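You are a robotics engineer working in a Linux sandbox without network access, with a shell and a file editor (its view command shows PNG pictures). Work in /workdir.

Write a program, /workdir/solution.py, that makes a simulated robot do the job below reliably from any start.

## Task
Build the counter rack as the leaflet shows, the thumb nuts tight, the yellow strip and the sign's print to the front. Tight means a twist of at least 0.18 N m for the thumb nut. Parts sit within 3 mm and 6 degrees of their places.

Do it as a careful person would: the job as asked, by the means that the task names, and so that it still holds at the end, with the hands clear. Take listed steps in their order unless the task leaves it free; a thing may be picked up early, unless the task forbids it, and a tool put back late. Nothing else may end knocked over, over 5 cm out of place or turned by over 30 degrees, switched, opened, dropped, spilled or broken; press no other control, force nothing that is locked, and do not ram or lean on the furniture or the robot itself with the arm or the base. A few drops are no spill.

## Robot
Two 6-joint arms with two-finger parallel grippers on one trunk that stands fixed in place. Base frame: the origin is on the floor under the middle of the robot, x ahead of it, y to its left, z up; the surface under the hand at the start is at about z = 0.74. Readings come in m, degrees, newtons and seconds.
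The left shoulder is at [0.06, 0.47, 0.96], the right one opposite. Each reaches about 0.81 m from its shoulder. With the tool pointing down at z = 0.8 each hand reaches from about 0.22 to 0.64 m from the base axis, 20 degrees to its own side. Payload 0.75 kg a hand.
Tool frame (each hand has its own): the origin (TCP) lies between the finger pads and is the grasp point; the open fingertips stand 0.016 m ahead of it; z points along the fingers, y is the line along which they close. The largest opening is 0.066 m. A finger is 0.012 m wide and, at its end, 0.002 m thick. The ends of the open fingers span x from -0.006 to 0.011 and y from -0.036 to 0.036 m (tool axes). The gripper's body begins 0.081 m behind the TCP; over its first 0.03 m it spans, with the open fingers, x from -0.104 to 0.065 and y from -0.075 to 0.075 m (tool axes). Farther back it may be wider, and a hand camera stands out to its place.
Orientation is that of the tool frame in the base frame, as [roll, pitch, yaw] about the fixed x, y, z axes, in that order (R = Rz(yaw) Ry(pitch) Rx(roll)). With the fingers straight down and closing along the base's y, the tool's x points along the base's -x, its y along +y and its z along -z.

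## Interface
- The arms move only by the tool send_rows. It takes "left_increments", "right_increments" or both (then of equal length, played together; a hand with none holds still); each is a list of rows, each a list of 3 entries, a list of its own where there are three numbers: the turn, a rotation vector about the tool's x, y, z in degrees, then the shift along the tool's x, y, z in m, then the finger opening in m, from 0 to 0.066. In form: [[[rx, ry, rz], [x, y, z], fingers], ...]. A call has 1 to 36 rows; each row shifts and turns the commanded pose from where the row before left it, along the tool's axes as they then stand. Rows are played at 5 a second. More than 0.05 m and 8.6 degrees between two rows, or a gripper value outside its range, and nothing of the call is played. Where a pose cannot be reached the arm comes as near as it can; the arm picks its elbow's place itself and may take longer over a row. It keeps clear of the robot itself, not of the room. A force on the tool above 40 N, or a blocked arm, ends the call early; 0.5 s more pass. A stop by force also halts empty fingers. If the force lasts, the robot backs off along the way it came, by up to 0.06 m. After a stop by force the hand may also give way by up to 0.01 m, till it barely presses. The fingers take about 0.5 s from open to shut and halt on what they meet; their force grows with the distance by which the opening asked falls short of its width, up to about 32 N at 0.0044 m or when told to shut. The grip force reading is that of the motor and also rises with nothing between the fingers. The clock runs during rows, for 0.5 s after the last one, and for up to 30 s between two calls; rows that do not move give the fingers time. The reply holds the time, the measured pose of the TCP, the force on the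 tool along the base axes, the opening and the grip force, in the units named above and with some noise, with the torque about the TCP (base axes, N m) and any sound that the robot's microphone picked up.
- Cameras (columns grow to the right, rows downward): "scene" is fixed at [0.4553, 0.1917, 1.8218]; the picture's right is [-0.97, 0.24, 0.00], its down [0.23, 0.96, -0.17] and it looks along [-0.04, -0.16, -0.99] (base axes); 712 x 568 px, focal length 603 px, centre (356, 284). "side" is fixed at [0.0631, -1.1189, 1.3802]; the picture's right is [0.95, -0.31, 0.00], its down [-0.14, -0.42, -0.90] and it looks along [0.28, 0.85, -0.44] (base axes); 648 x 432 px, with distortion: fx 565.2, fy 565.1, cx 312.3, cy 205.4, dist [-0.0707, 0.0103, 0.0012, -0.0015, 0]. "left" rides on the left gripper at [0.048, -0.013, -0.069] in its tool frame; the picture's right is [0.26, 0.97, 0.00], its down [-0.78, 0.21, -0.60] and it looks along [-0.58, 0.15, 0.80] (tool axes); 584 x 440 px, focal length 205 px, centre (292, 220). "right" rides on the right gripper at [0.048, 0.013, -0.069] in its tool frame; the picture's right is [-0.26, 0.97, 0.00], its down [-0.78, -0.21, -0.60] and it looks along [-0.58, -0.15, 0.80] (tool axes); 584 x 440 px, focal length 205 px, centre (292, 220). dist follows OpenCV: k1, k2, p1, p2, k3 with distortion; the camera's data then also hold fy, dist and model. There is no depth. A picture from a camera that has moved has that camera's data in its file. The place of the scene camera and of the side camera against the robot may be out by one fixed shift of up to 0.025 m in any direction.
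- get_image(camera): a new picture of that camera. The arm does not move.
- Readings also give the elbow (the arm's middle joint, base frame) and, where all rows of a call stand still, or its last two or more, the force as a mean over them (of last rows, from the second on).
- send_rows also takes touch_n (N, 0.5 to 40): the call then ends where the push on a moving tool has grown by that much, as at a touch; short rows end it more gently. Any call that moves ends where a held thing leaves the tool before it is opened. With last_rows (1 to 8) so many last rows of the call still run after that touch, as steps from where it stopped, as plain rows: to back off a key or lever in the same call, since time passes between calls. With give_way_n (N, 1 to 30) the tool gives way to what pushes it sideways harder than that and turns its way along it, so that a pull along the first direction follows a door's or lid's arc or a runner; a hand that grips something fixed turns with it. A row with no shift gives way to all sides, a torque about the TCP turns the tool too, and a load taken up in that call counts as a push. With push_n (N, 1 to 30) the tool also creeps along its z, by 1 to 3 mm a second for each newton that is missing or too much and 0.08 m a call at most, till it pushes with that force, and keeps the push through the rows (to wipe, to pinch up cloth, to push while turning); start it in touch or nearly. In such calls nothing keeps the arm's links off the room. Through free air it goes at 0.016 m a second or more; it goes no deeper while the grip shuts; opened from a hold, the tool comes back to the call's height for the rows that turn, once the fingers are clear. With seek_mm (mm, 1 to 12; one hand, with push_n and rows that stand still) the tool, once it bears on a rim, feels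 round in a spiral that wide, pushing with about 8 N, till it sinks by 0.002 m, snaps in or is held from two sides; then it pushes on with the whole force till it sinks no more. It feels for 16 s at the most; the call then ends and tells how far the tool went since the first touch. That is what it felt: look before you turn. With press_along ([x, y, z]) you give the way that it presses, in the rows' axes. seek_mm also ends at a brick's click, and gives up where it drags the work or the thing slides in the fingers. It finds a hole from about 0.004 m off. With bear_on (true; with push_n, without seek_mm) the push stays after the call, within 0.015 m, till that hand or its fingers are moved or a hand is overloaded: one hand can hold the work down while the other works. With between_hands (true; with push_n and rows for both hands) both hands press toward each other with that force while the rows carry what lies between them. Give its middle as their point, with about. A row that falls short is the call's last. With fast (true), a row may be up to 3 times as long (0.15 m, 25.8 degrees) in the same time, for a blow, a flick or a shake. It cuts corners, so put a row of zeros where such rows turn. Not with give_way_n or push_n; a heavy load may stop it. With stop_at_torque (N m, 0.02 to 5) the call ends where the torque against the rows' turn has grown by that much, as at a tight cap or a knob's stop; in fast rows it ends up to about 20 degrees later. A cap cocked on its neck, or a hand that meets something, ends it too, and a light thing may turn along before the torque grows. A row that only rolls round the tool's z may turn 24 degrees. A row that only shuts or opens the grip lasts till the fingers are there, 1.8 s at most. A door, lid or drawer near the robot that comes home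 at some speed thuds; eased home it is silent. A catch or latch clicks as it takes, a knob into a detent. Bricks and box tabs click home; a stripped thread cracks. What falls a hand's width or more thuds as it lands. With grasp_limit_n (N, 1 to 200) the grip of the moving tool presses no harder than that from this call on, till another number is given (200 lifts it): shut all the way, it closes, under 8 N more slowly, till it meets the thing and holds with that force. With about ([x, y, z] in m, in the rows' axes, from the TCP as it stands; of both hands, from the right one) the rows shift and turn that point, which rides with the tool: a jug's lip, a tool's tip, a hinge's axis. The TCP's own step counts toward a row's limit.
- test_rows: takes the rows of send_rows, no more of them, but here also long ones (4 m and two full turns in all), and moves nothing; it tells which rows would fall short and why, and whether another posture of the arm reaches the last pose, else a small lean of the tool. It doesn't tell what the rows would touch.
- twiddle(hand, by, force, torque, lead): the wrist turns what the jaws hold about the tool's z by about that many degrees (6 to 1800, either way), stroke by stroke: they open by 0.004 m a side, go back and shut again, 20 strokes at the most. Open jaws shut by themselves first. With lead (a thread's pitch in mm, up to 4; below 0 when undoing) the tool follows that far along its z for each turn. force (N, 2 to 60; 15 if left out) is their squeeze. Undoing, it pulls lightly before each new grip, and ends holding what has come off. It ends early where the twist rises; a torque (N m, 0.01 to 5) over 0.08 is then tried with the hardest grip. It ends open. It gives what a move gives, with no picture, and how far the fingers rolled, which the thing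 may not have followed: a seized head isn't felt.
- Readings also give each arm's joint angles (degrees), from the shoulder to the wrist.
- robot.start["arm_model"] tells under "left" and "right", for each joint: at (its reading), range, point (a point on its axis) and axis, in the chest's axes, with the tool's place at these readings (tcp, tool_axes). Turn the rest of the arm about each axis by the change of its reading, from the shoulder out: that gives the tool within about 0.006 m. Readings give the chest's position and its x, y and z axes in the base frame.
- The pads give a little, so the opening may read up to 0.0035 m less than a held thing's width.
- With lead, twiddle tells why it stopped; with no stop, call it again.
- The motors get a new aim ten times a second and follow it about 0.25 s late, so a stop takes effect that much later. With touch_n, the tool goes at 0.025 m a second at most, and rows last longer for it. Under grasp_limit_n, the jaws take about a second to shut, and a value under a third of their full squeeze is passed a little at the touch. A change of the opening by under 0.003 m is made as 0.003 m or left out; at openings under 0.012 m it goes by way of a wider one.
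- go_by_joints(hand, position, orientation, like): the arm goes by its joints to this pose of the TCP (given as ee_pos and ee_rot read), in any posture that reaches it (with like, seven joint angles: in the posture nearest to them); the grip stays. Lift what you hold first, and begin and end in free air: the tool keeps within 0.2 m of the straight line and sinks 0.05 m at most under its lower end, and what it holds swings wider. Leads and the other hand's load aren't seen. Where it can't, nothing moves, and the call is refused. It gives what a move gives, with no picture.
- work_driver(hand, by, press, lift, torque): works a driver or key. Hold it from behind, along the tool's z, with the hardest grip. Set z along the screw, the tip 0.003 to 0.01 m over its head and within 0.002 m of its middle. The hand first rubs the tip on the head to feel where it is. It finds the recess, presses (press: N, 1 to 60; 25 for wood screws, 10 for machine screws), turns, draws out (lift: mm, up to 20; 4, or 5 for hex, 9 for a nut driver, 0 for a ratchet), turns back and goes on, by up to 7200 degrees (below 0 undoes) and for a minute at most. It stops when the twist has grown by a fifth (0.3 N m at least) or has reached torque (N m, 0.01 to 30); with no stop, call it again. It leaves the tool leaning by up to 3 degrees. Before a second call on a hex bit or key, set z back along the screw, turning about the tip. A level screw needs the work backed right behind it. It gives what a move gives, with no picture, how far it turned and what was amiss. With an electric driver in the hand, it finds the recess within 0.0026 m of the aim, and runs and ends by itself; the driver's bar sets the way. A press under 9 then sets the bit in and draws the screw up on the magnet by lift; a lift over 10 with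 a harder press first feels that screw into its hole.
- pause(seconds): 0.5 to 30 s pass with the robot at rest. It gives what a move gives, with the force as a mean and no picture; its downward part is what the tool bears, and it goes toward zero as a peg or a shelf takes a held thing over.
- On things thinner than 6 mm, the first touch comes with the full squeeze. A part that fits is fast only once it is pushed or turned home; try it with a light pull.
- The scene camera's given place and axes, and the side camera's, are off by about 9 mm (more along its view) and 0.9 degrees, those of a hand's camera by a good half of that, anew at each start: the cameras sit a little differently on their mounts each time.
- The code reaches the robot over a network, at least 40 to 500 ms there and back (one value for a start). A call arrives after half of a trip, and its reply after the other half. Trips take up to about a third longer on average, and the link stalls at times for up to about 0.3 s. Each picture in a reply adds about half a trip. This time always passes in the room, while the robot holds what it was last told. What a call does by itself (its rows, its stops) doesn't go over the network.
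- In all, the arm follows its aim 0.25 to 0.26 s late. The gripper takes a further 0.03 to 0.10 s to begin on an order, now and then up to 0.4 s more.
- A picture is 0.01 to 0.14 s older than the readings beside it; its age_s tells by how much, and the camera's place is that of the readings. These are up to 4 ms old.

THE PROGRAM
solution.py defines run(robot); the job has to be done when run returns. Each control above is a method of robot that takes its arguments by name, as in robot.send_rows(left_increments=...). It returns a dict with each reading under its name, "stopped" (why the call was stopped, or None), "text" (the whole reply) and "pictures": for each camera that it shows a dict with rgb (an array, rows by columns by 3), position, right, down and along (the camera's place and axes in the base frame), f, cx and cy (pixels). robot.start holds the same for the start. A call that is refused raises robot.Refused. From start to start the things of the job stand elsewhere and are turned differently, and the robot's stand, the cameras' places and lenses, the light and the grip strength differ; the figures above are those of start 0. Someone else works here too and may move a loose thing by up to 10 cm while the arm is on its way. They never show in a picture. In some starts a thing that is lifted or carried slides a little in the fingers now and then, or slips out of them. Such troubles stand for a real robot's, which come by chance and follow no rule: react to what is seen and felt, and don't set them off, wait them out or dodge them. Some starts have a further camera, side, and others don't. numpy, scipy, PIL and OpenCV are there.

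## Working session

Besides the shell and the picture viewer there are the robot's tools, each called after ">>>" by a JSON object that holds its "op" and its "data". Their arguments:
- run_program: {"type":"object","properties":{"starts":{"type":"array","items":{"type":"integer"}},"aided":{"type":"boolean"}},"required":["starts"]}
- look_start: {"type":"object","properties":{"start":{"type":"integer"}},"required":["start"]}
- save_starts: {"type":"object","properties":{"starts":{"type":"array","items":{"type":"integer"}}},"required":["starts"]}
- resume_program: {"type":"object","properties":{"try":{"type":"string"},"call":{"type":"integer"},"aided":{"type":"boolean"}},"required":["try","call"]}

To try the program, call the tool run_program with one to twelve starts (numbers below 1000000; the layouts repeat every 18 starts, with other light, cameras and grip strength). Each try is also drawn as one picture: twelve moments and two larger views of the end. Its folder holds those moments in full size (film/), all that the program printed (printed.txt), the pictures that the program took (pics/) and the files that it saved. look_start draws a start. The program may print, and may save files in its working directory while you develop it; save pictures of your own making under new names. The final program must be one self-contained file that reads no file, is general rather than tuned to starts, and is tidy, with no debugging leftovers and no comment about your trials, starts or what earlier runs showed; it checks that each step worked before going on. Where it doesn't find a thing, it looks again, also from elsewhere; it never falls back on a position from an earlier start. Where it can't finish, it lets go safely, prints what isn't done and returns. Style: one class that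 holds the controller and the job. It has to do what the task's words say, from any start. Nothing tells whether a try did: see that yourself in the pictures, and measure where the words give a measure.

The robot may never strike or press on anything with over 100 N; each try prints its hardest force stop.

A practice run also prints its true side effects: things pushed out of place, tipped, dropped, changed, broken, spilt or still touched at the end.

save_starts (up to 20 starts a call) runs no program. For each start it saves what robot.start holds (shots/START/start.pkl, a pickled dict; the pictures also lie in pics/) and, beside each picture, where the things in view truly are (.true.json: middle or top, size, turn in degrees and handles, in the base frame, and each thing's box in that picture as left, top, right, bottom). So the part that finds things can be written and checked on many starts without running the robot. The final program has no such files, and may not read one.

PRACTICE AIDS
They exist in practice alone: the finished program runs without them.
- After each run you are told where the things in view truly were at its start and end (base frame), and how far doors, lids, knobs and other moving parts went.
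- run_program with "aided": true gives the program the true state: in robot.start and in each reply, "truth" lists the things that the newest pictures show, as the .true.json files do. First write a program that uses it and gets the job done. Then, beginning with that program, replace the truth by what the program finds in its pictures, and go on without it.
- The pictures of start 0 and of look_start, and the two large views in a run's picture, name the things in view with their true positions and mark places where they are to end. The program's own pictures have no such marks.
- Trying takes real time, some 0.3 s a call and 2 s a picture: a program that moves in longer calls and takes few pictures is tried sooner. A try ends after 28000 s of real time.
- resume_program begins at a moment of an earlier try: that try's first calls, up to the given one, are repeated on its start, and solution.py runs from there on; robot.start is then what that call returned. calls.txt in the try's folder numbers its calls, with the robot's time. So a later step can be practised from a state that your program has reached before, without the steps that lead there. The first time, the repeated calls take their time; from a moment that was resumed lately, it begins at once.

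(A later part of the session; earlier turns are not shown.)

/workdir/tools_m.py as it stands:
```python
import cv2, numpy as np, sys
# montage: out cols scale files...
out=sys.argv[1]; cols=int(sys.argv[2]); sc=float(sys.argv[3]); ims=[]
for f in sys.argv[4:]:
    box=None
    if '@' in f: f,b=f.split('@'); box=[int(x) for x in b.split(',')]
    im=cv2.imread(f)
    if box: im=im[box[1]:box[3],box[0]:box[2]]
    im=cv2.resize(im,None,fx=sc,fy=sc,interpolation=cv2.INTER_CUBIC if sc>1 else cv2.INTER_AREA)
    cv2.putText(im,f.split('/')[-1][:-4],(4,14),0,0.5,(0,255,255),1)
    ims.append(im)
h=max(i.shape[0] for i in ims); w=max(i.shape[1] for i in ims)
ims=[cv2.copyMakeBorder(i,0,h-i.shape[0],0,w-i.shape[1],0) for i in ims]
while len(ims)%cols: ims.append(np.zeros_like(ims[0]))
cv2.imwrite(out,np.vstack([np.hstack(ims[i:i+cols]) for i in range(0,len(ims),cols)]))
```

```bash
cd /workdir/src; cat hook.py; cat xa.py; cat p6_survey.py
```

```text
import pickle, time, os, traceback
np.set_printoptions(precision=4, suppress=True, linewidth=170)
NAMES={'rack base':'base','top pan':'pan','rack post':'post','thumb nut':'nut','wire guard':'guard','price sign':'sign','post board':'post board','sign board':'sign board'}
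def tw(M): t=to_twist(M); return np.r_[t[:3]*1e3,t[3:]/DEG].round(1)
class Spy:
    def __init__(s,robot): s.r=robot; s.start=robot.start; s.Refused=robot.Refused; s.n=0; s.calls=[]; s.truth=robot.start.get('truth'); s.t=0
    def __getattr__(s,name):
        def call(**kw):
            s.n+=1
            try: r=getattr(s.r,name)(**kw)
            except s.Refused as e:
                s.log('REFUSED',name,e); raise
            if r.get('truth'): s.truth=r['truth']
            s.t=r.get('t',s.t)
            s.calls.append((s.n,name,kw,{k:v for k,v in r.items() if k not in('pictures',)}))
            if r.get('stopped'): s.log('STOP',name,r['stopped'][:150])
            ex=[k for k in r if not k.startswith(('left_','right_','chest')) and k not in('t','stopped','text','pictures','truth','taken') and 'allow' not in k and not k.startswith('stop')]
            if ex: s.log('EXTRA',name,str({k:r[k] for k in ex})[:300])
            return r
        return call
    def log(s,*a):
        with open('log.txt','a') as f: print('[%d]'%s.n,*a,file=f)
DEV=[None]; _locate=locate; _joined=joined
def joined(parts):
    o=_joined(parts)
    if len(parts)>1: o.__name__=parts[0].kind.replace(' ','')+'+'
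    return o
def locate(*T):
    f=_locate(*T); s=DEV[0]; t=T[0]; name=t.outline.__name__.replace('_outline','')
    if not s.quiet:
        s.log('  fit',[x.view.__dict__.get('hand') for x in T],name,f.count,round(f.share,2),'strain',round(f.strain,1),tw(inverse(t.place)@f.place),'sd',(norm(f.doubt[:3])*1e3).round(1))
        for x in T: s.draw(x.view,[(x.outline,x.place@from_twist(x.basis@f.state))],name,x.solids)
    return f
_find_stud=find_stud
def find_stud(view,near):
    p=_find_stud(view,near); s=DEV[0]; s.log('  stud',((p-near)*1e3).round(1)); u=project(view,p).astype(int)
    im=cv2.resize(view.rgb[max(0,u[1]-30):u[1]+30,max(0,u[0]-30):u[0]+30,::-1],None,fx=5,fy=5,interpolation=cv2.INTER_CUBIC)
    for q in project(view,ring(p,2.4*MM,ANY,8)[:,:3]): cv2.circle(im,tuple(((q-np.maximum(u-30,0)+.5)*5).astype(int)),1,(0,255,0),-1)
    cv2.imwrite('s%03d.jpg'%view.n,im); return p
def quietly(name):
    def call(s,*a):
        q,s.quiet=s.quiet,True
        try: return getattr(RackBuilder,name)(s,*a)
        finally: s.quiet=q
    return call
class Dev(RackBuilder):
    def __init__(s,robot):
        super().__init__(Spy(robot)); s.views=[]; s.quiet=False; s.log=s.robot.log; DEV[0]=s
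    calibrate=quietly('calibrate'); spot_flats=quietly('spot_flats')
    def look(s,hand,*a):
        v=super().look(hand,*a)
        s.views.append(dict(n=s.robot.n,hand=hand,camera=v.camera,tool=v.tool,joints=v.joints,opening=v.opening,focal=v.focal,centre=v.centre,doubt=v.doubt,
            parts=[(p.kind,p.place.copy()) for p in s.parts],hold={h:(a.held.kind,a.hold.copy()) if a.held else None for h,a in s.arms.items()},tools={h:s.tool(h) for h in HANDS},truth=s.robot.truth))
        v.n=s.robot.n
        return v
    def settle(s,hand,goal,point=PINCH,*a,**kw):
        n=s.robot.n; e0=apply(s.tool(hand),point)-apply(goal,point); ok=super().settle(hand,goal,point,*a,**kw)
        s.log('settle',hand,ok,s.robot.n-n,(e0*1e3).round(1),'->',((apply(s.tool(hand),point)-apply(goal,point))*1e3).round(1),tw(s.tool(hand)@inverse(goal))[3:]); return ok
    def survey(s):
        try: super().survey()
        finally: s.log('SURVEY edge',s.table_edge,'leaflet',s.leaflet.place[:2,3],[(p.kind,s.err(p)) for p in s.parts if p.kind in FLAT or p.kind=='nut'])
    def err(s,p):
        c=apply(p.place,(p.points.min(0)+p.points.max(0))/2); T=s.true(p.kind,c)
        if not T: return c.round(3).tolist()
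        return ((c-T[0][0])*1e3).round().astype(int).tolist()+([round(wrap(heading(p.place[:3,0])-T[0][1]*DEG)/DEG)] if p.kind not in('nut','post') else [])
    def examine_nut(s,nut):
        if nut.examined: return
        try: quietly('examine_nut')(s,nut)
        finally: s.log('nut examined',nut.examined,s.err(nut),'tilt',round(tilt_of(nut.place)/DEG),s.true('nut',nut.place[:3,3]))
    def pick(s,part,c):
        t=part.place@c.take@c.grip; u=c.seat@c.grip
        s.log('PICK',part.kind,c.hand,'cost %.1f'%c.cost,'lean',round(180-tilt_of(t)/DEG),round(180-tilt_of(u)/DEG),(backward(c.hand,t)/DEG).round(),(backward(c.hand,u)/DEG).round(),'to',c.seat[:3,3])
        super().pick(part,c); s.log('  held',tw(s.arms[c.hand].hold@c.grip),'open',s.opening(c.hand),s.true(part.kind,part.place[:3,3]))
    def bring_over(s,hand,rack,seat):
        super().bring_over(hand,rack,seat); t=s.tool(OTHER[hand]); s.log('WATCHER',s.watched is not None,apply(t,LENS)-seat[:3,3],round(180-tilt_of(t)/DEG))
    def miss(s,part,seat):
        m=super().miss(part,seat); s.log('miss',part.kind,tw(inverse(seat)@part.place),'TRUE',s.true_rel(part)); return m
    def true_rel(s,part):
        ref='pan' if part.kind in('nut','sign') else 'base'; B=s.true(ref); T=s.true(part.kind,part.place[:3,3])
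        if not(B and T): return None
        M=shift(*B[0][0][:2],TABLE)@turn(2,B[0][1]*DEG)
        return (apply(inverse(M),T[0][0])*1e3).round(1),'tilt',T[0][2],'yaw',round(wrap((T[0][1]-B[0][1])*DEG)/DEG),T[0][3]
    def slide_base(s,route):
        r=super().slide_base(route); s.log('SLID',s.err(s.base),len(route),r,s.base.place[:2,3],round(heading(s.base.place[:3,0])/DEG)); return r
    def choose_sockets(s,places):
        c,P=super().choose_sockets(places); s.log('PINS',c,len(places),[(p.socket,round(180-tilt_of(p.tools[0])/DEG),round(float(p.merit),2)) for p in P.values()]); return c,P
    def regrip(s,hand,nut):
        s.log('  regrip z',(s.tool(hand)[:3,3]-nut.place[:3,3]).round(4),'F',s.reading[hand+'_wrist_force'],'T',s.reading[hand+'_wrist_torque'][2]); super().regrip(hand,nut)
    def dip(s,hand,top,depths):
        r=super().dip(hand,top,depths); s.robot.truth and s.picture(hand)
        s.log('DIP top',(top[:3,3]*1e3).round(1),'rest',((r-top)[:3,3]*1e3).round(1),'F',s.reading[hand+'_wrist_force'],s.true_rel(s.arms[hand].held)); return r
    def lower(s,hand,depths,slack):
        z=s.tool(hand)[2,3]; n=s.robot.n; super().lower(hand,depths,slack); s.log('LOWER',s.robot.n-n,'of',len(depths),round((z-s.tool(hand)[2,3])*1e3,1),'F',s.reading[hand+'_wrist_force'])
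    def twist(s,hand):
        t=super().twist(hand); s.log('  twist %.2f'%t,round(s.read_joints(hand)[5]/DEG,1)); return t
    def attempt(s,name,step):
        if s.only and name not in s.only: return True
        s.log('=====',name,'t',s.robot.t,'cpu',round(time.process_time()))
        def wrapped():
            try: step()
            except Exception as e: s.log('FAULT',e,[f.name for f in traceback.extract_tb(e.__traceback__)][1:]); raise
        ok=super().attempt(name,wrapped); s.checkpoint(name.replace(' ','')); s.dump(); return ok
    def recover(s):
        s.faults+=1
        if s.faults>s.max_faults: raise KeyboardInterrupt
        super().recover()
    only=None; faults=0; max_faults=10
    def draw(s,view,items,name,solids=()):
        im=cv2.resize((255*(view.rgb[...,::-1]/255.)**.7).astype(np.uint8),None,fx=2,fy=2,interpolation=cv2.INTER_CUBIC)
        for outline,place in items:
            _,px,_=edges_in(view,outline,place,solids)
            for u in px[in_sight(view,px)]: cv2.circle(im,tuple((((u+.5)*2-.5)*16).round().astype(int)),14,(0,255,0),-1,cv2.LINE_AA,4)
        cv2.imwrite('v%03d_%s.jpg'%(getattr(view,'n',0),name.replace(' ','')),im,[1,80])
    def true(s,kind,near=None):
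        T=[t for t in s.robot.truth or [] if NAMES.get(t['name'])==kind]
        if near is not None: T=sorted(T,key=lambda t:norm(np.array(t['centre'][:2])-near[:2]))[:1]
        return [(t['centre'],t.get('yaw'),t.get('tilt'),t.get('foot_top_z')) for t in T]
    def state(s,hand,note=''):
        r=s.reading; s.log(note,hand,'tcp',s.tool(hand)[:3,3],'F',r.get(hand+'_mean force',r[hand+'_wrist_force']),'T',r[hand+'_wrist_torque'],'open',r[hand+'_opening'],r[hand+'_gripper_force'],'lag',((s.arms[hand].aim-s.read_joints(hand))/DEG).round(1))
    def checkpoint(s,name):
        st={k:v for k,v in s.__dict__.items() if k not in('robot','reading','views','log','only','faults','max_faults')}
        parts=s.parts+[a.held for a in s.arms.values() if a.held]
        for p in parts: p.outline=None
        pickle.dump(st,open('ck_%s.pkl'%name,'wb'))
        for p in parts: p.outline=KINDS[p.kind][0]
        s.log('CHECKPOINT',name)
    def restore(s,path):
        s.__dict__.update(pickle.load(open(path,'rb')))
        for p in s.parts:
            q=make_part(p.kind,p.place); p.outline,p.solids,p.points=q.outline,q.solids,q.points
    def dump(s):
        pickle.dump(s.views,open('views.pkl','wb')); pickle.dump(s.robot.calls,open('calls.pkl','wb'))
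def run(robot):
    d=Dev(robot); t=time.time()
    try: experiment(d)
    except (Exception,KeyboardInterrupt):
        print(traceback.format_exc()[-600:])
    finally: d.dump(); print('real',round(time.time()-t),'cpu',round(time.process_time()),'calls',d.robot.n)
def experiment(s): s.build()

    # ---------------------------------------------------------------- finding things

    def of_kind(self, kind):
        return [part for part in self.parts if part.kind == kind]

    def with_load(self, part):
        return [part] + [other for other in self.parts if other.carrier is part]

    def shift_parts(self, parts, change):
        for part in parts:
            part.place = change @ part.place

    def find(self, parts, view, doubt, swivel, guess=None, sway=0, least=0.45):
        """Fits resting parts as one to a view; they may be this far (mm, degrees) from where they are expected."""
        guess = parts[0].place if guess is None else guess
        basis = combined(spread(guess, pose(guess[:3, 3]), (doubt, doubt, 1.5), (0.2, 0.2, swivel)),
                         spread(guess, guess @ shift(z=0.012), 0, (sway, 0, 0)))
        if parts[0].kind in FLAT:
            basis = combined(basis, spread(guess, view.camera, *view.doubt))
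        found = locate(target(view, joined(parts), guess, basis, self.others(view.hand, parts)))
        found.seen = found.count >= 8 and found.share >= (least if found.count >= 15 else 0.7)
        found.gone = found.share < 0.35 and found.count > 150 * found.share
        if not found.seen:
            found.place, found.doubt = guess, basis
        found.change = found.place @ inverse(parts[0].place)
        return found

    def sight(self, parts, view, doubt, swivel):
        """Measures resting parts and takes along what they carry or are fitted to."""
        found, main = self.find(parts, view, doubt, swivel), parts[0]
        self.shift_parts(self.with_load(self.base if main is self.pan and main.carrier else main), found.change)
        return found

    def overhead(self):
        picture = self.picture("scene")
        fix, doubt = (np.eye(4), (12, 0.3)) if self.scene_fix is None else (self.scene_fix, (3, 0.3))
        view = make_view(picture, fix @ camera_pose(picture))
        view.hand, view.doubt = None, doubt
        return view

    def overviews(self):
        """Views of the table: from the scene camera, and then, if more are wanted, from each hand."""
        for hand in HANDS:
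            self.park(hand)
        yield self.overhead()
        for hand in HANDS[::-1]:
            for side in (0.3, 0.05):
                if self.arms[hand].held is None:
                    self.travel(hand, pointing(hand, (0.36, side * SIDE[hand], 1.06), 0, 20 * DEG)
                                @ turn(2, -SIDE[hand] * np.pi / 4), OPEN)
                    yield self.look(hand)
            self.park(hand)

    def search_flat(self, part, view, taken):
        """The best fit of a flat thing with its load to the rectangles in a view that are like it."""
        top = self.pan if part is self.base and self.pan.carrier else part
        contrast, step, edge = FLAT[top.kind]
        plan, half = make_plan(view, TABLE + top.place[2, 3] - part.place[2, 3] + edge), part.solids[0].half[:2]
        fits = []
        while len(fits) < 6 and not any(found.share > 0.66 for found in fits):
            place = best_rectangle(plan, contrast, step, half, taken)
            taken = taken + footprint(place, half)
            fits += [self.find(self.with_load(part), view, 5, 2, guess) for guess in (place, place @ turn(2, np.pi))]
        return fits

    def spot_flats(self, parts, view):
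        """Looks for flat things where they were, and else all over the view; gives those that aren't found."""
        fits = [[self.find(self.with_load(part), view, 6, 2)] if part.place[2, 3] > TABLE / 2 else [] for part in parts]
        taken, missing = footprint(self.leaflet.place @ shift(y=0.15), (0.21, 0.15)), []
        for part, options in sorted(zip(parts, fits), key=lambda pair: not any(found.share > 0.66 for found in pair[1])):
            if not any(found.share > 0.66 for found in options):
                options += self.search_flat(part, view, taken)
            best = max(options, key=lambda found: found.merit)
            if best.share < 0.55:
                missing.append(part)
                continue
            self.shift_parts(self.with_load(part), level(best.place, TABLE) @ inverse(part.place))
            part.examined, taken = False, taken + footprint(part.place, part.solids[0].half)
        return missing

    def floor_at(self, view, pixel, above):
        """The spot on the table or on a flat thing that has something this far above it at a pixel."""
        spots = [on_plane(view, pixel, TABLE + above) - above * UP]
        for part in self.parts:
            if part.kind in FLAT:
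                plate = part.solids[0].half
                spot = on_plane(view, pixel, part.place[2, 3] + 2 * plate[2] + above) - above * UP
                if (np.abs(apply(inverse(part.place), spot)) < plate)[:2].all():
                    spots.append(spot)
        return max(spots, key=lambda spot: spot[2])

    def spot_nuts(self, view):
        """Takes red patches of a nut's size that nothing known accounts for to be the missing nuts."""
        eye = view.camera[:3, 3]
        for area, pixel in red_spots(view):
            spot = self.floor_at(view, pixel, NECK_HEIGHT)
            middle = spot + NECK_HEIGHT * UP
            size = np.sqrt(area) * norm(middle - eye) / view.focal
            known = solids_of(self.of_kind("nut") + [self.sign, self.leaflet])
            on_table = view.hand or norm((self.table_top - spot)[:, :2]).min() < CELL
            if (len(self.of_kind("nut")) < 4 and 0.015 < size < 0.05 and on_table and reachable_spot(spot)
                    and all(norm(spot - other) > 0.015 for other in self.not_nuts)
                    and not hidden((middle + 0.02 * unit(middle - eye))[None], eye, known, 6 * MM)[0]):
                self.parts.append(make_part("nut", pose(spot)))

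    def survey(self):
        """Finds the flat things with their loads, and the nuts that aren't known."""
        missing = [part for part in self.parts if part.kind in FLAT and part.carrier is None
                   and all(arm.held is not part for arm in self.arms.values())]
        self.parts = [part for part in self.parts if part.kind != "nut" or part.examined or part.carrier]
        for view in self.overviews():
            if view.hand is None:
                plan = make_plan(view, TABLE)
                self.table_edge, self.table_spots = table_edge(plan), table_spots(plan)
                self.table_top = plan.spots[plan.table]
                self.leaflet.place = leaflet_place(plan, self.table_edge)
            missing = self.spot_flats(missing, view)
            self.spot_nuts(view)
            if not missing and len(self.of_kind("nut")) == 4:
                return
        self.not_nuts = []
        if missing:
            raise RuntimeError("the %s isn't found" % missing[0].kind)

    def get_bearings(self):
        """Surveys the table, calibrates the hands on the base, and the scene camera after them."""
        self.scene_fix = None
        self.survey()
        surveyed, rest = self.base.place, without(self.parts, [self.base])
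        self.calibrate(self.base)
        found = self.find([self.base], self.overhead(), 3, 1, surveyed)
        if not found.seen:
            raise RuntimeError("the base has been moved")
        self.scene_fix = inverse(found.change)
        self.shift_parts(rest, self.base.place @ inverse(surveyed))
        self.survey()

    def nearer_hand(self, part):
        return min(HANDS, key=lambda hand: norm(part.place[:3, 3] - SHOULDER[hand]))

    def close_look(self, part, span, lean, aside=0):
        """A view of a part from the hand that is nearer to it."""
        hand, middle = self.nearer_hand(part), apply(part.place, part.points.mean(0))
        self.make_room(hand, middle)
        self.travel(hand, self.vantage(hand, middle, span, 0, lean, self.with_load(part), aside), OPEN)
        return self.look(hand)

    def examine(self, part):
        """Takes a close look at a flat thing or the sign, to measure it and to tell its front from its rear."""
        if part.examined:
            return
        parts, view = self.with_load(part), self.close_look(part, 0.22, 32)
        found = max((self.find(parts, view, 6, 2, part.place @ turn(2, yaw)) for yaw in (0, np.pi)),
                    key=lambda option: option.merit)
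        if not found.seen:
            raise RuntimeError("the %s isn't where it was" % part.kind)
        self.shift_parts(parts, found.change)
        part.examined = True

    def examine_nut(self, nut):
        """Looks at a nut from above and from the side to learn how it lies."""
        if nut.examined:
            return
        views = [self.close_look(nut, 0.15, 8), self.close_look(nut, 0.15, 40, 50)]
        middle, options = apply(nut.place, (0, 0, NUT_HEIGHT / 2)), []
        spot = self.floor_at(views[0], project(views[0], middle), NUT_HEIGHT / 2)
        for guess in resting_poses(spot, NUT_RADIUS, NUT_HEIGHT):
            centre = pose(apply(guess, (0, 0, NUT_HEIGHT / 2)))
            turns = (8, 8, 12) if abs(guess[2, 2]) < 0.5 else (0.5, 0.5, 0)
            fits = [locate(target(view, nut.outline, guess, spread(guess, centre, (5, 5, 2.5), turns),
                                  self.others(view.hand, [nut]))) for view in views]
            axes = [found.place[:3, 2] for found in fits]
            options.append((sum(found.share for found in fits) - angle_between(*axes) - 0.1 * (turns[0] > 1),
                            blend(fits[0].place, fits[1].place, 0.5)))
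        score, place = max(options, key=lambda option: option[0])
        if score < 0.9:
            self.parts = without(self.parts, [nut])
            self.not_nuts.append(nut.place[:3, 3])
            raise RuntimeError("a nut isn't where it was")
        nut.place, nut.examined = place, True
```

```bash
cd /workdir/runs/036_start72; ls | head -50; ls pics | head -20; head -c 3000 log.txt; cat printed.txt; cd /workdir/src; sed -n 1,125p p3b_survey.py
```

```text
calls.pkl
calls.txt
ck_clearingthehands.pkl
ck_findingtheparts.pkl
film
film.png
log.txt
pics
printed.txt
solution.py
views.pkl
000_left.json
000_left.png
000_right.json
000_right.png
000_scene.json
000_scene.png
000_side.json
000_side.png
006_scene.json
006_scene.png
009_right.json
009_right.png
012_right.json
012_right.png
017_left.json
017_left.png
020_left.json
020_left.png
025_scene.json
025_scene.png
[0] ===== finding the parts t 0 cpu 1
[15] SURVEY edge 0.224 leaflet [0.652 0.018] [('base', [5, 12, 0, -1]), ('pan', [-345, -331, -740, -97]), ('post board', [0.438, -0.245, 0.752]), ('sign board', [0.538, 0.323, 0.757]), ('nut', [-6, -2, 0]), ('nut', [-7, -3, 0]), ('nut', [-5, 4, -2]), ('nut', [-9, -3, 0])]
[15] FAULT the pan isn't found ['get_bearings', 'survey', 'survey']
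[28] SURVEY edge 0.224 leaflet [0.652 0.018] [('base', [6, 12, 0, -1]), ('pan', [-345, -331, -740, -97]), ('post board', [0.438, -0.245, 0.752]), ('sign board', [0.538, 0.323, 0.757]), ('nut', [-6, -2, 0]), ('nut', [-5, 4, -2]), ('nut', [-7, -3, 0]), ('nut', [-9, -3, 0])]
[28] FAULT the pan isn't found ['get_bearings', 'survey', 'survey']
[41] SURVEY edge 0.224 leaflet [0.652 0.018] [('base', [6, 12, 0, -1]), ('pan', [-345, -331, -740, -97]), ('post board', [0.438, -0.245, 0.752]), ('sign board', [0.538, 0.323, 0.757]), ('nut', [-6, -2, 0]), ('nut', [-5, 4, -2]), ('nut', [-7, -3, 0]), ('nut', [-9, -3, 0])]
[41] FAULT the pan isn't found ['get_bearings', 'survey', 'survey']
[54] SURVEY edge 0.224 leaflet [0.652 0.018] [('base', [5, 12, 0, -1]), ('pan', [-345, -331, -740, -97]), ('post board', [0.438, -0.245, 0.752]), ('sign board', [0.538, 0.323, 0.757]), ('nut', [-6, -2, 0]), ('nut', [-5, 4, -2]), ('nut', [-7, -4, 0]), ('nut', [-9, -3, 0])]
[54] FAULT the pan isn't found ['get_bearings', 'survey', 'survey']
[67] SURVEY edge 0.224 leaflet [0.652 0.018] [('base', [5, 12, 0, -1]), ('pan', [-345, -331, -740, -97]), ('post board', [0.438, -0.245, 0.752]), ('sign board', [0.538, 0.323, 0.757]), ('nut', [-6, -2, 0]), ('nut', [-5, 4, -2]), ('nut', [-7, -3, 0]), ('nut', [-9, -3, 0])]
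[67] FAULT the pan isn't found ['get_bearings', 'survey', 'survey']
[67] CHECKPOINT findingtheparts
[67] ===== clearing the hands t 261.6 cpu 102
[67] CHECKPOINT clearingthehands
finding the parts: the pan isn't found
finding the parts: the pan isn't found
finding the parts: the pan isn't found
finding the parts: the pan isn't found
finding the parts: the pan isn't found
Not done: finding the parts, sorting the nuts, the base, the guard, post 1, post 2, post 3, post 4, the top pan, nut 1, nut 2, nut 3, nut 4, the sign
real 457 cpu 102 calls 67

# A plan is a picture redrawn from above, with a cell for each spot of the table.
CELL = 0.004
PLAN_CORNER, PLAN_SHAPE = np.array([0.1, -0.7]), (210, 375)


def make_plan(view, height):
    """The view's colours against those of the table, and which cells are seen and lie on the table."""
    spots = np.c_[PLAN_CORNER + CELL * grid(*map(np.arange, PLAN_SHAPE)), np.full(np.prod(PLAN_SHAPE), height)]
    pixels = project(view, spots)
    seen = in_sight(view, pixels).reshape(PLAN_SHAPE)
    tone = sample(view.tone, pixels.reshape(*PLAN_SHAPE, 2))
    warm = seen & (tone @ BLUE < np.quantile((tone @ BLUE)[seen], 0.3))
    tone -= np.median(tone[warm], 0)
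    wood = seen & (np.abs(tone @ BLUE) < 0.14) & (tone @ RED < 0.12)
    top = cv2.convexHull(np.argwhere(max(patches(wood, 5), key=np.sum))[:, ::-1].astype(np.int32))
    table = cv2.fillConvexPoly(np.zeros(PLAN_SHAPE, np.uint8), top, 1) > 0
    return SimpleNamespace(tone=tone, seen=seen, wood=wood, table=table, spots=spots.reshape(*PLAN_SHAPE, 3))


def patches(mask, least):
    """The connected regions of a mask that are at least this many cells wide."""
    count, labels = cv2.connectedComponents(cv2.morphologyEx(mask.astype(np.uint8), cv2.MORPH_OPEN,
                                                             np.ones((least, least), np.uint8)))
    return [labels == label for label in range(1, count)]


def within_table(plan, margin):
    """The cells that lie this far inside the table's edges; a margin below zero takes in cells outside."""
    inside = plan.table.astype(np.uint8)
    return CELL * (cv2.distanceTransform(inside, cv2.DIST_L2, 3) - cv2.distanceTransform(1 - inside, cv2.DIST_L2, 3)) > margin


def best_rectangle(plan, contrast, step, half, taken):
    """The place of the rectangle whose sides best follow edges of this contrast, away from what is taken.

    The edges' flux through the sides is summed up as their divergence over the area.
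    """
    image = cv2.GaussianBlur(plan.tone @ contrast, (0, 0), 1.2)
    room = distances(plan.spots.reshape(-1, 3), taken).reshape(PLAN_SHAPE)
    change = np.array(np.gradient(image)) * plan.seen * (room > 6 * MM)
    change /= np.hypot(np.hypot(*change), step / 6)
    flux = -np.gradient(change[0], axis=0) - np.gradient(change[1], axis=1)
    blocked = (room < -2 * MM) | ~within_table(plan, -0.08)
    image = (flux * CELL / (4 * sum(half)) - blocked * CELL ** 2 / np.prod(half)).astype(np.float32)
    outside = ~within_table(plan, 0.03)
    offsets, best = CELL * (grid(np.arange(81), np.arange(81)) - 40), (-np.inf, None)
    for yaw in np.arange(-180, 0, 3) * DEG:
        beyond = (np.abs(offsets @ turn(2, yaw)[:2, :2]) - half).max(1).reshape(81, 81)
        scores = cv2.filter2D(image, -1, np.clip(0.5 - beyond / CELL, 0, 1)) - outside
        if scores.max() > best[0]:
            best = scores.max(), shift(*plan.spots.reshape(-1, 3)[scores.argmax(), :2], TABLE) @ turn(2, yaw)
    return best[1]


def footprint(place, half):
    return moved(place, [box((0, 0, 0), (*half[:2], 0.3))])


def footprints(parts):
    """Tall boxes over the spots of the table that these parts take up."""
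    boxes = []
    for part in parts:
        frame = level(part.place)
        points = apply(inverse(frame) @ part.place, part.points)
        low, high = points.min(0), points.max(0)
        boxes += footprint(frame @ pose((low + high) / 2), (high - low) / 2)
    return boxes


def red_spots(view):
    """The middles of the red patches in a view, the largest first, with their areas in pixels."""
    redness = view.tone @ RED
    red = (redness - np.median(redness) > 0.3) & view.free
    return sorted(((patch.sum(), np.argwhere(patch).mean(0)[::-1]) for patch in patches(red, 4)),
                  key=lambda spot: -spot[0])


def disc_points(radius, spacing):
    steps = np.arange(-radius, radius, spacing) + spacing / 2
    points = grid(steps, steps, [0])
    return points[norm(points) < radius]


def find_stud(view, near):
    """The middle of a stud's top, on the level of a point that is about over the middle of its hole.

    The top is an even, light disc. The stud's flank is darker than the post's shoulder, which shows in the hole.
    """
    light, circle = (view.tone @ (BRIGHT - BLUE / 2)).astype(np.float32), ring(np.zeros(3), MM, ANY)[:, :3]
    offsets, cells = disc_points(3.1 * MM, 0.12 * MM), disc_points(4.3 * MM, 0.4 * MM)
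    jut = (POST_TOP - POST_SHOULDER - PAN_FLOOR) * UP

    def around(spots, radius):
        return sample(light, project(view, spots[:, None] + radius * circle))

    holes = near - jut + offsets
    rims = np.tanh(np.abs(around(holes, 4.2) - around(holes, 5.6)) / 0.15).mean(1)
    hole = holes[np.argmax(rims - (norm(offsets) / 0.008) ** 2)]
    tops, gap = hole + jut + offsets, on_plane(view, project(view, hole), near[2])
    core, inner, outer = (around(tops, radius) for radius in (0.6, 1.6, 2.9))
    discs = np.tanh((inner - outer) / 0.15).mean(1) - 3 * np.hstack([core, inner]).std(1)
    tones = sample(light, project(view, gap + cells[None]))[0]
    away, slant = gap + cells - tops[:, None], 1.3 * (gap - hole - jut)
    along = np.clip(away @ slant / (slant @ slant + 1e-9), 0, 1)
    shoulder = norm(away - along[..., None] * slant) > STUD_RADIUS
    signs = np.where(shoulder, 1, -1) * (norm(away) > 2.4 * MM)
    return tops[np.argmax(discs + 0.9 * signs @ (tones - tones.mean()) / (tones.std() + 1e-3) / len(cells))]


def table_edge(plan):
    """How far ahead of the robot the table begins."""
    middle = plan.wood & plan.table & (np.abs(plan.spots[..., 1]) < 0.3)
    return PLAN_CORNER[0] + CELL * np.quantile(middle.argmax(0)[middle.any(0)], 0.3)


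def table_spots(plan):
    """Spots in a coarse grid that lie well within the table."""
    spots = plan.spots[::12, ::16][within_table(plan, 0.056)[::12, ::16]]
    return np.array([spot for spot in spots if reachable_spot(spot)])


def leaflet_place(plan, edge):
    """The middle of the leaflet's foot, which is the near side of the largest white patch at the back of the table."""
    white = plan.seen & (plan.tone @ BLUE > 0.15) & (plan.tone @ BRIGHT > 0) & (np.abs(plan.spots[..., 1]) < 0.45)
```

```bash
cd /workdir; python3 tools_m.py tmp/o.png 2 1.0 runs/036_start72/pics/006_scene.png runs/036_start72/pics/017_left.png runs/036_start72/pics/020_left.png runs/036_start72/pics/000_scene.png; grep -n "FLAT =" -A6 src/*.py; cat src/lib.py | head -60
```

```text
src/p3_parts.py:257:FLAT = {"base": (BLUE, 0.5, PLATE), "pan": (BLUE, 0.5, PAN_HEIGHT),
src/p3_parts.py-258-        "post board": (-BRIGHT, 0.25, BOARD), "sign board": (-BRIGHT, 0.25, BOARD)}
src/p3_parts.py-259-
src/p3_parts.py-260-
src/p3_parts.py-261-def make_part(kind, place, carrier=None):
src/p3_parts.py-262-    outline, solids = KINDS[kind]
src/p3_parts.py-263-    return SimpleNamespace(kind=kind, place=place, carrier=carrier, outline=outline, solids=solids,
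import glob,pickle,json,time,sys
for _f in sorted(glob.glob('/workdir/src/p[0-4]*_*.py')): exec(open(_f).read())
np.set_printoptions(precision=4, suppress=True, linewidth=170)
def read_pose(r,h): return pose(r[h+'_ee_pos'],Rotation.from_euler('xyz',r[h+'_ee_rot'],degrees=True).as_matrix())
def tw(M): t=to_twist(M); return np.r_[t[:3]*1e3,t[3:]/DEG].round(2)
def draw(view,items,sc=2,box=None,gamma=1,solids=()):
    im=(255*(view.rgb[...,::-1]/255.)**gamma).astype(np.uint8)
    im=cv2.resize(im,None,fx=sc,fy=sc,interpolation=cv2.INTER_CUBIC)
    for k,(outline,place) in enumerate(items):
        s,px,n=edges_in(view,outline,place,solids); ok=in_sight(view,px)
        col=[(0,255,0),(255,0,255),(0,255,255),(255,255,0)][k%4]
        for u in px[ok]: cv2.circle(im,tuple((((u+.5)*sc-.5)*16).round().astype(int)),14,col,-1,cv2.LINE_AA,4)
    if box is not None: im=im[max(0,int(box[1]*sc)):int(box[3]*sc),max(0,int(box[0]*sc)):int(box[2]*sc)]
    return im
import os
if os.path.exists('/workdir/tmp/a.png'): os.remove('/workdir/tmp/a.png')
def sheet(ims,cols,out='/workdir/tmp/a.png'):
    h=max(i.shape[0] for i in ims); w=max(i.shape[1] for i in ims)
    ims=[cv2.copyMakeBorder(i,0,h-i.shape[0],0,w-i.shape[1],0) for i in ims]
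    while len(ims)%cols: ims.append(np.zeros_like(ims[0]))
    cv2.imwrite(out,np.vstack([np.hstack(ims[i:i+cols]) for i in range(0,len(ims),cols)]))
def shape_fit(obs,make,par,free,widths=(4,3,3,2,2,1.5,1.5,1.5),prior=0.004):
    """obs: list of dict(view,key,extra); poses: shared by key -> (place,basis). make(par,extra)->outline"""
    obs,poses=obs; par=dict(par); keys=list(poses); st={k:np.zeros(poses[k][1].shape[1]) for k in keys}
    off={};n=len(free)
    for k in keys: off[k]=n; n+=len(st[k])
    p0=dict(par)
    for w in widths:
        H=np.eye(n); g=np.zeros(n); H[:len(free),:len(free)]/=prior**2; g[:len(free)]=[(p0[f]-par[f])/prior**2 for f in free]
        for k in keys: g[off[k]:off[k]+len(st[k])]=-st[k]
        stats=[]
        for o in obs:
            v=o['view']; place,B=poses[o['key']]; cur=place@from_twist(B@st[o['key']]); eye=apply(inverse(cur),v.camera[:3,3])
            S,vis=make(par,o.get('extra'),eye)
            s,px,nn=edges_in(v,lambda e:S,cur); ok=in_sight(v,px)&vis
            if not ok.any(): stats.append((0,0)); continue
            d,stg=find_edges(v,px[ok],nn[ok],s[ok,9:],w); J=[]
            f=lambda M,S_:((project(v,apply(M,S_[ok,:3]))-px[ok])*nn[ok]).sum(1)
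            for fr in free:
                p2=dict(par); p2[fr]+=1e-6; J.append(f(cur,make(p2,o.get('extra'),eye)[0])/1e-6)
            for c in B.T: J.append(f(cur@from_twist(c*1e-4),S)/1e-4)
            J=np.array(J).T; ns=max(.35,w/4); W=np.clip(stg/.06,0,1)**2/(ns*(1+(d/ns)**2))**2
            ix=np.r_[np.arange(len(free)),off[o['key']]+np.arange(B.shape[1])].astype(int)
            H[np.ix_(ix,ix)]+=J.T@(J*W[:,None]); g[ix]+=J.T@(W*d); stats.append((int(ok.sum()),int(((abs(d)<.8)&(stg>.025)).sum())))
        x=np.linalg.solve(H,g)
        for i,fr in enumerate(free): par[fr]+=x[i]
        for k in keys: st[k]+=x[off[k]:off[k]+len(st[k])]
    sd=np.sqrt(np.diag(np.linalg.inv(H)))
    print(' '.join('%s=%.2f(%.2f)'%(f,par[f]*1e3,sd[i]*1e3) for i,f in enumerate(free)))
    return par,{k:poses[k][0]@from_twist(poses[k][1]@st[k]) for k in keys},stats
def trace(run,hand,a,b):
    C=pickle.load(open(f'/workdir/runs/{run}/calls.pkl','rb')); cmd=None; out=[]
    for n,name,kw,r in C:
        if name=='go_by_joints' and kw['hand']==hand: cmd=pose(kw['position'],Rotation.from_euler('xyz',kw['orientation'],degrees=True).as_matrix())
        if name=='send_rows' and hand+'_increments' in kw and cmd is not None:
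            for w,t,g in kw[hand+'_increments']: cmd=cmd@from_twist(np.r_[t,np.array(w)*DEG])
        if name!='get_image' and a<=n<=b: out.append((n,backward(hand,cmd)/DEG,backward(hand,read_pose(r,hand))/DEG,r))
    return out
def load_views(run,mask=True):
    V=pickle.load(open(f'/workdir/runs/{run}/views.pkl','rb'))
```

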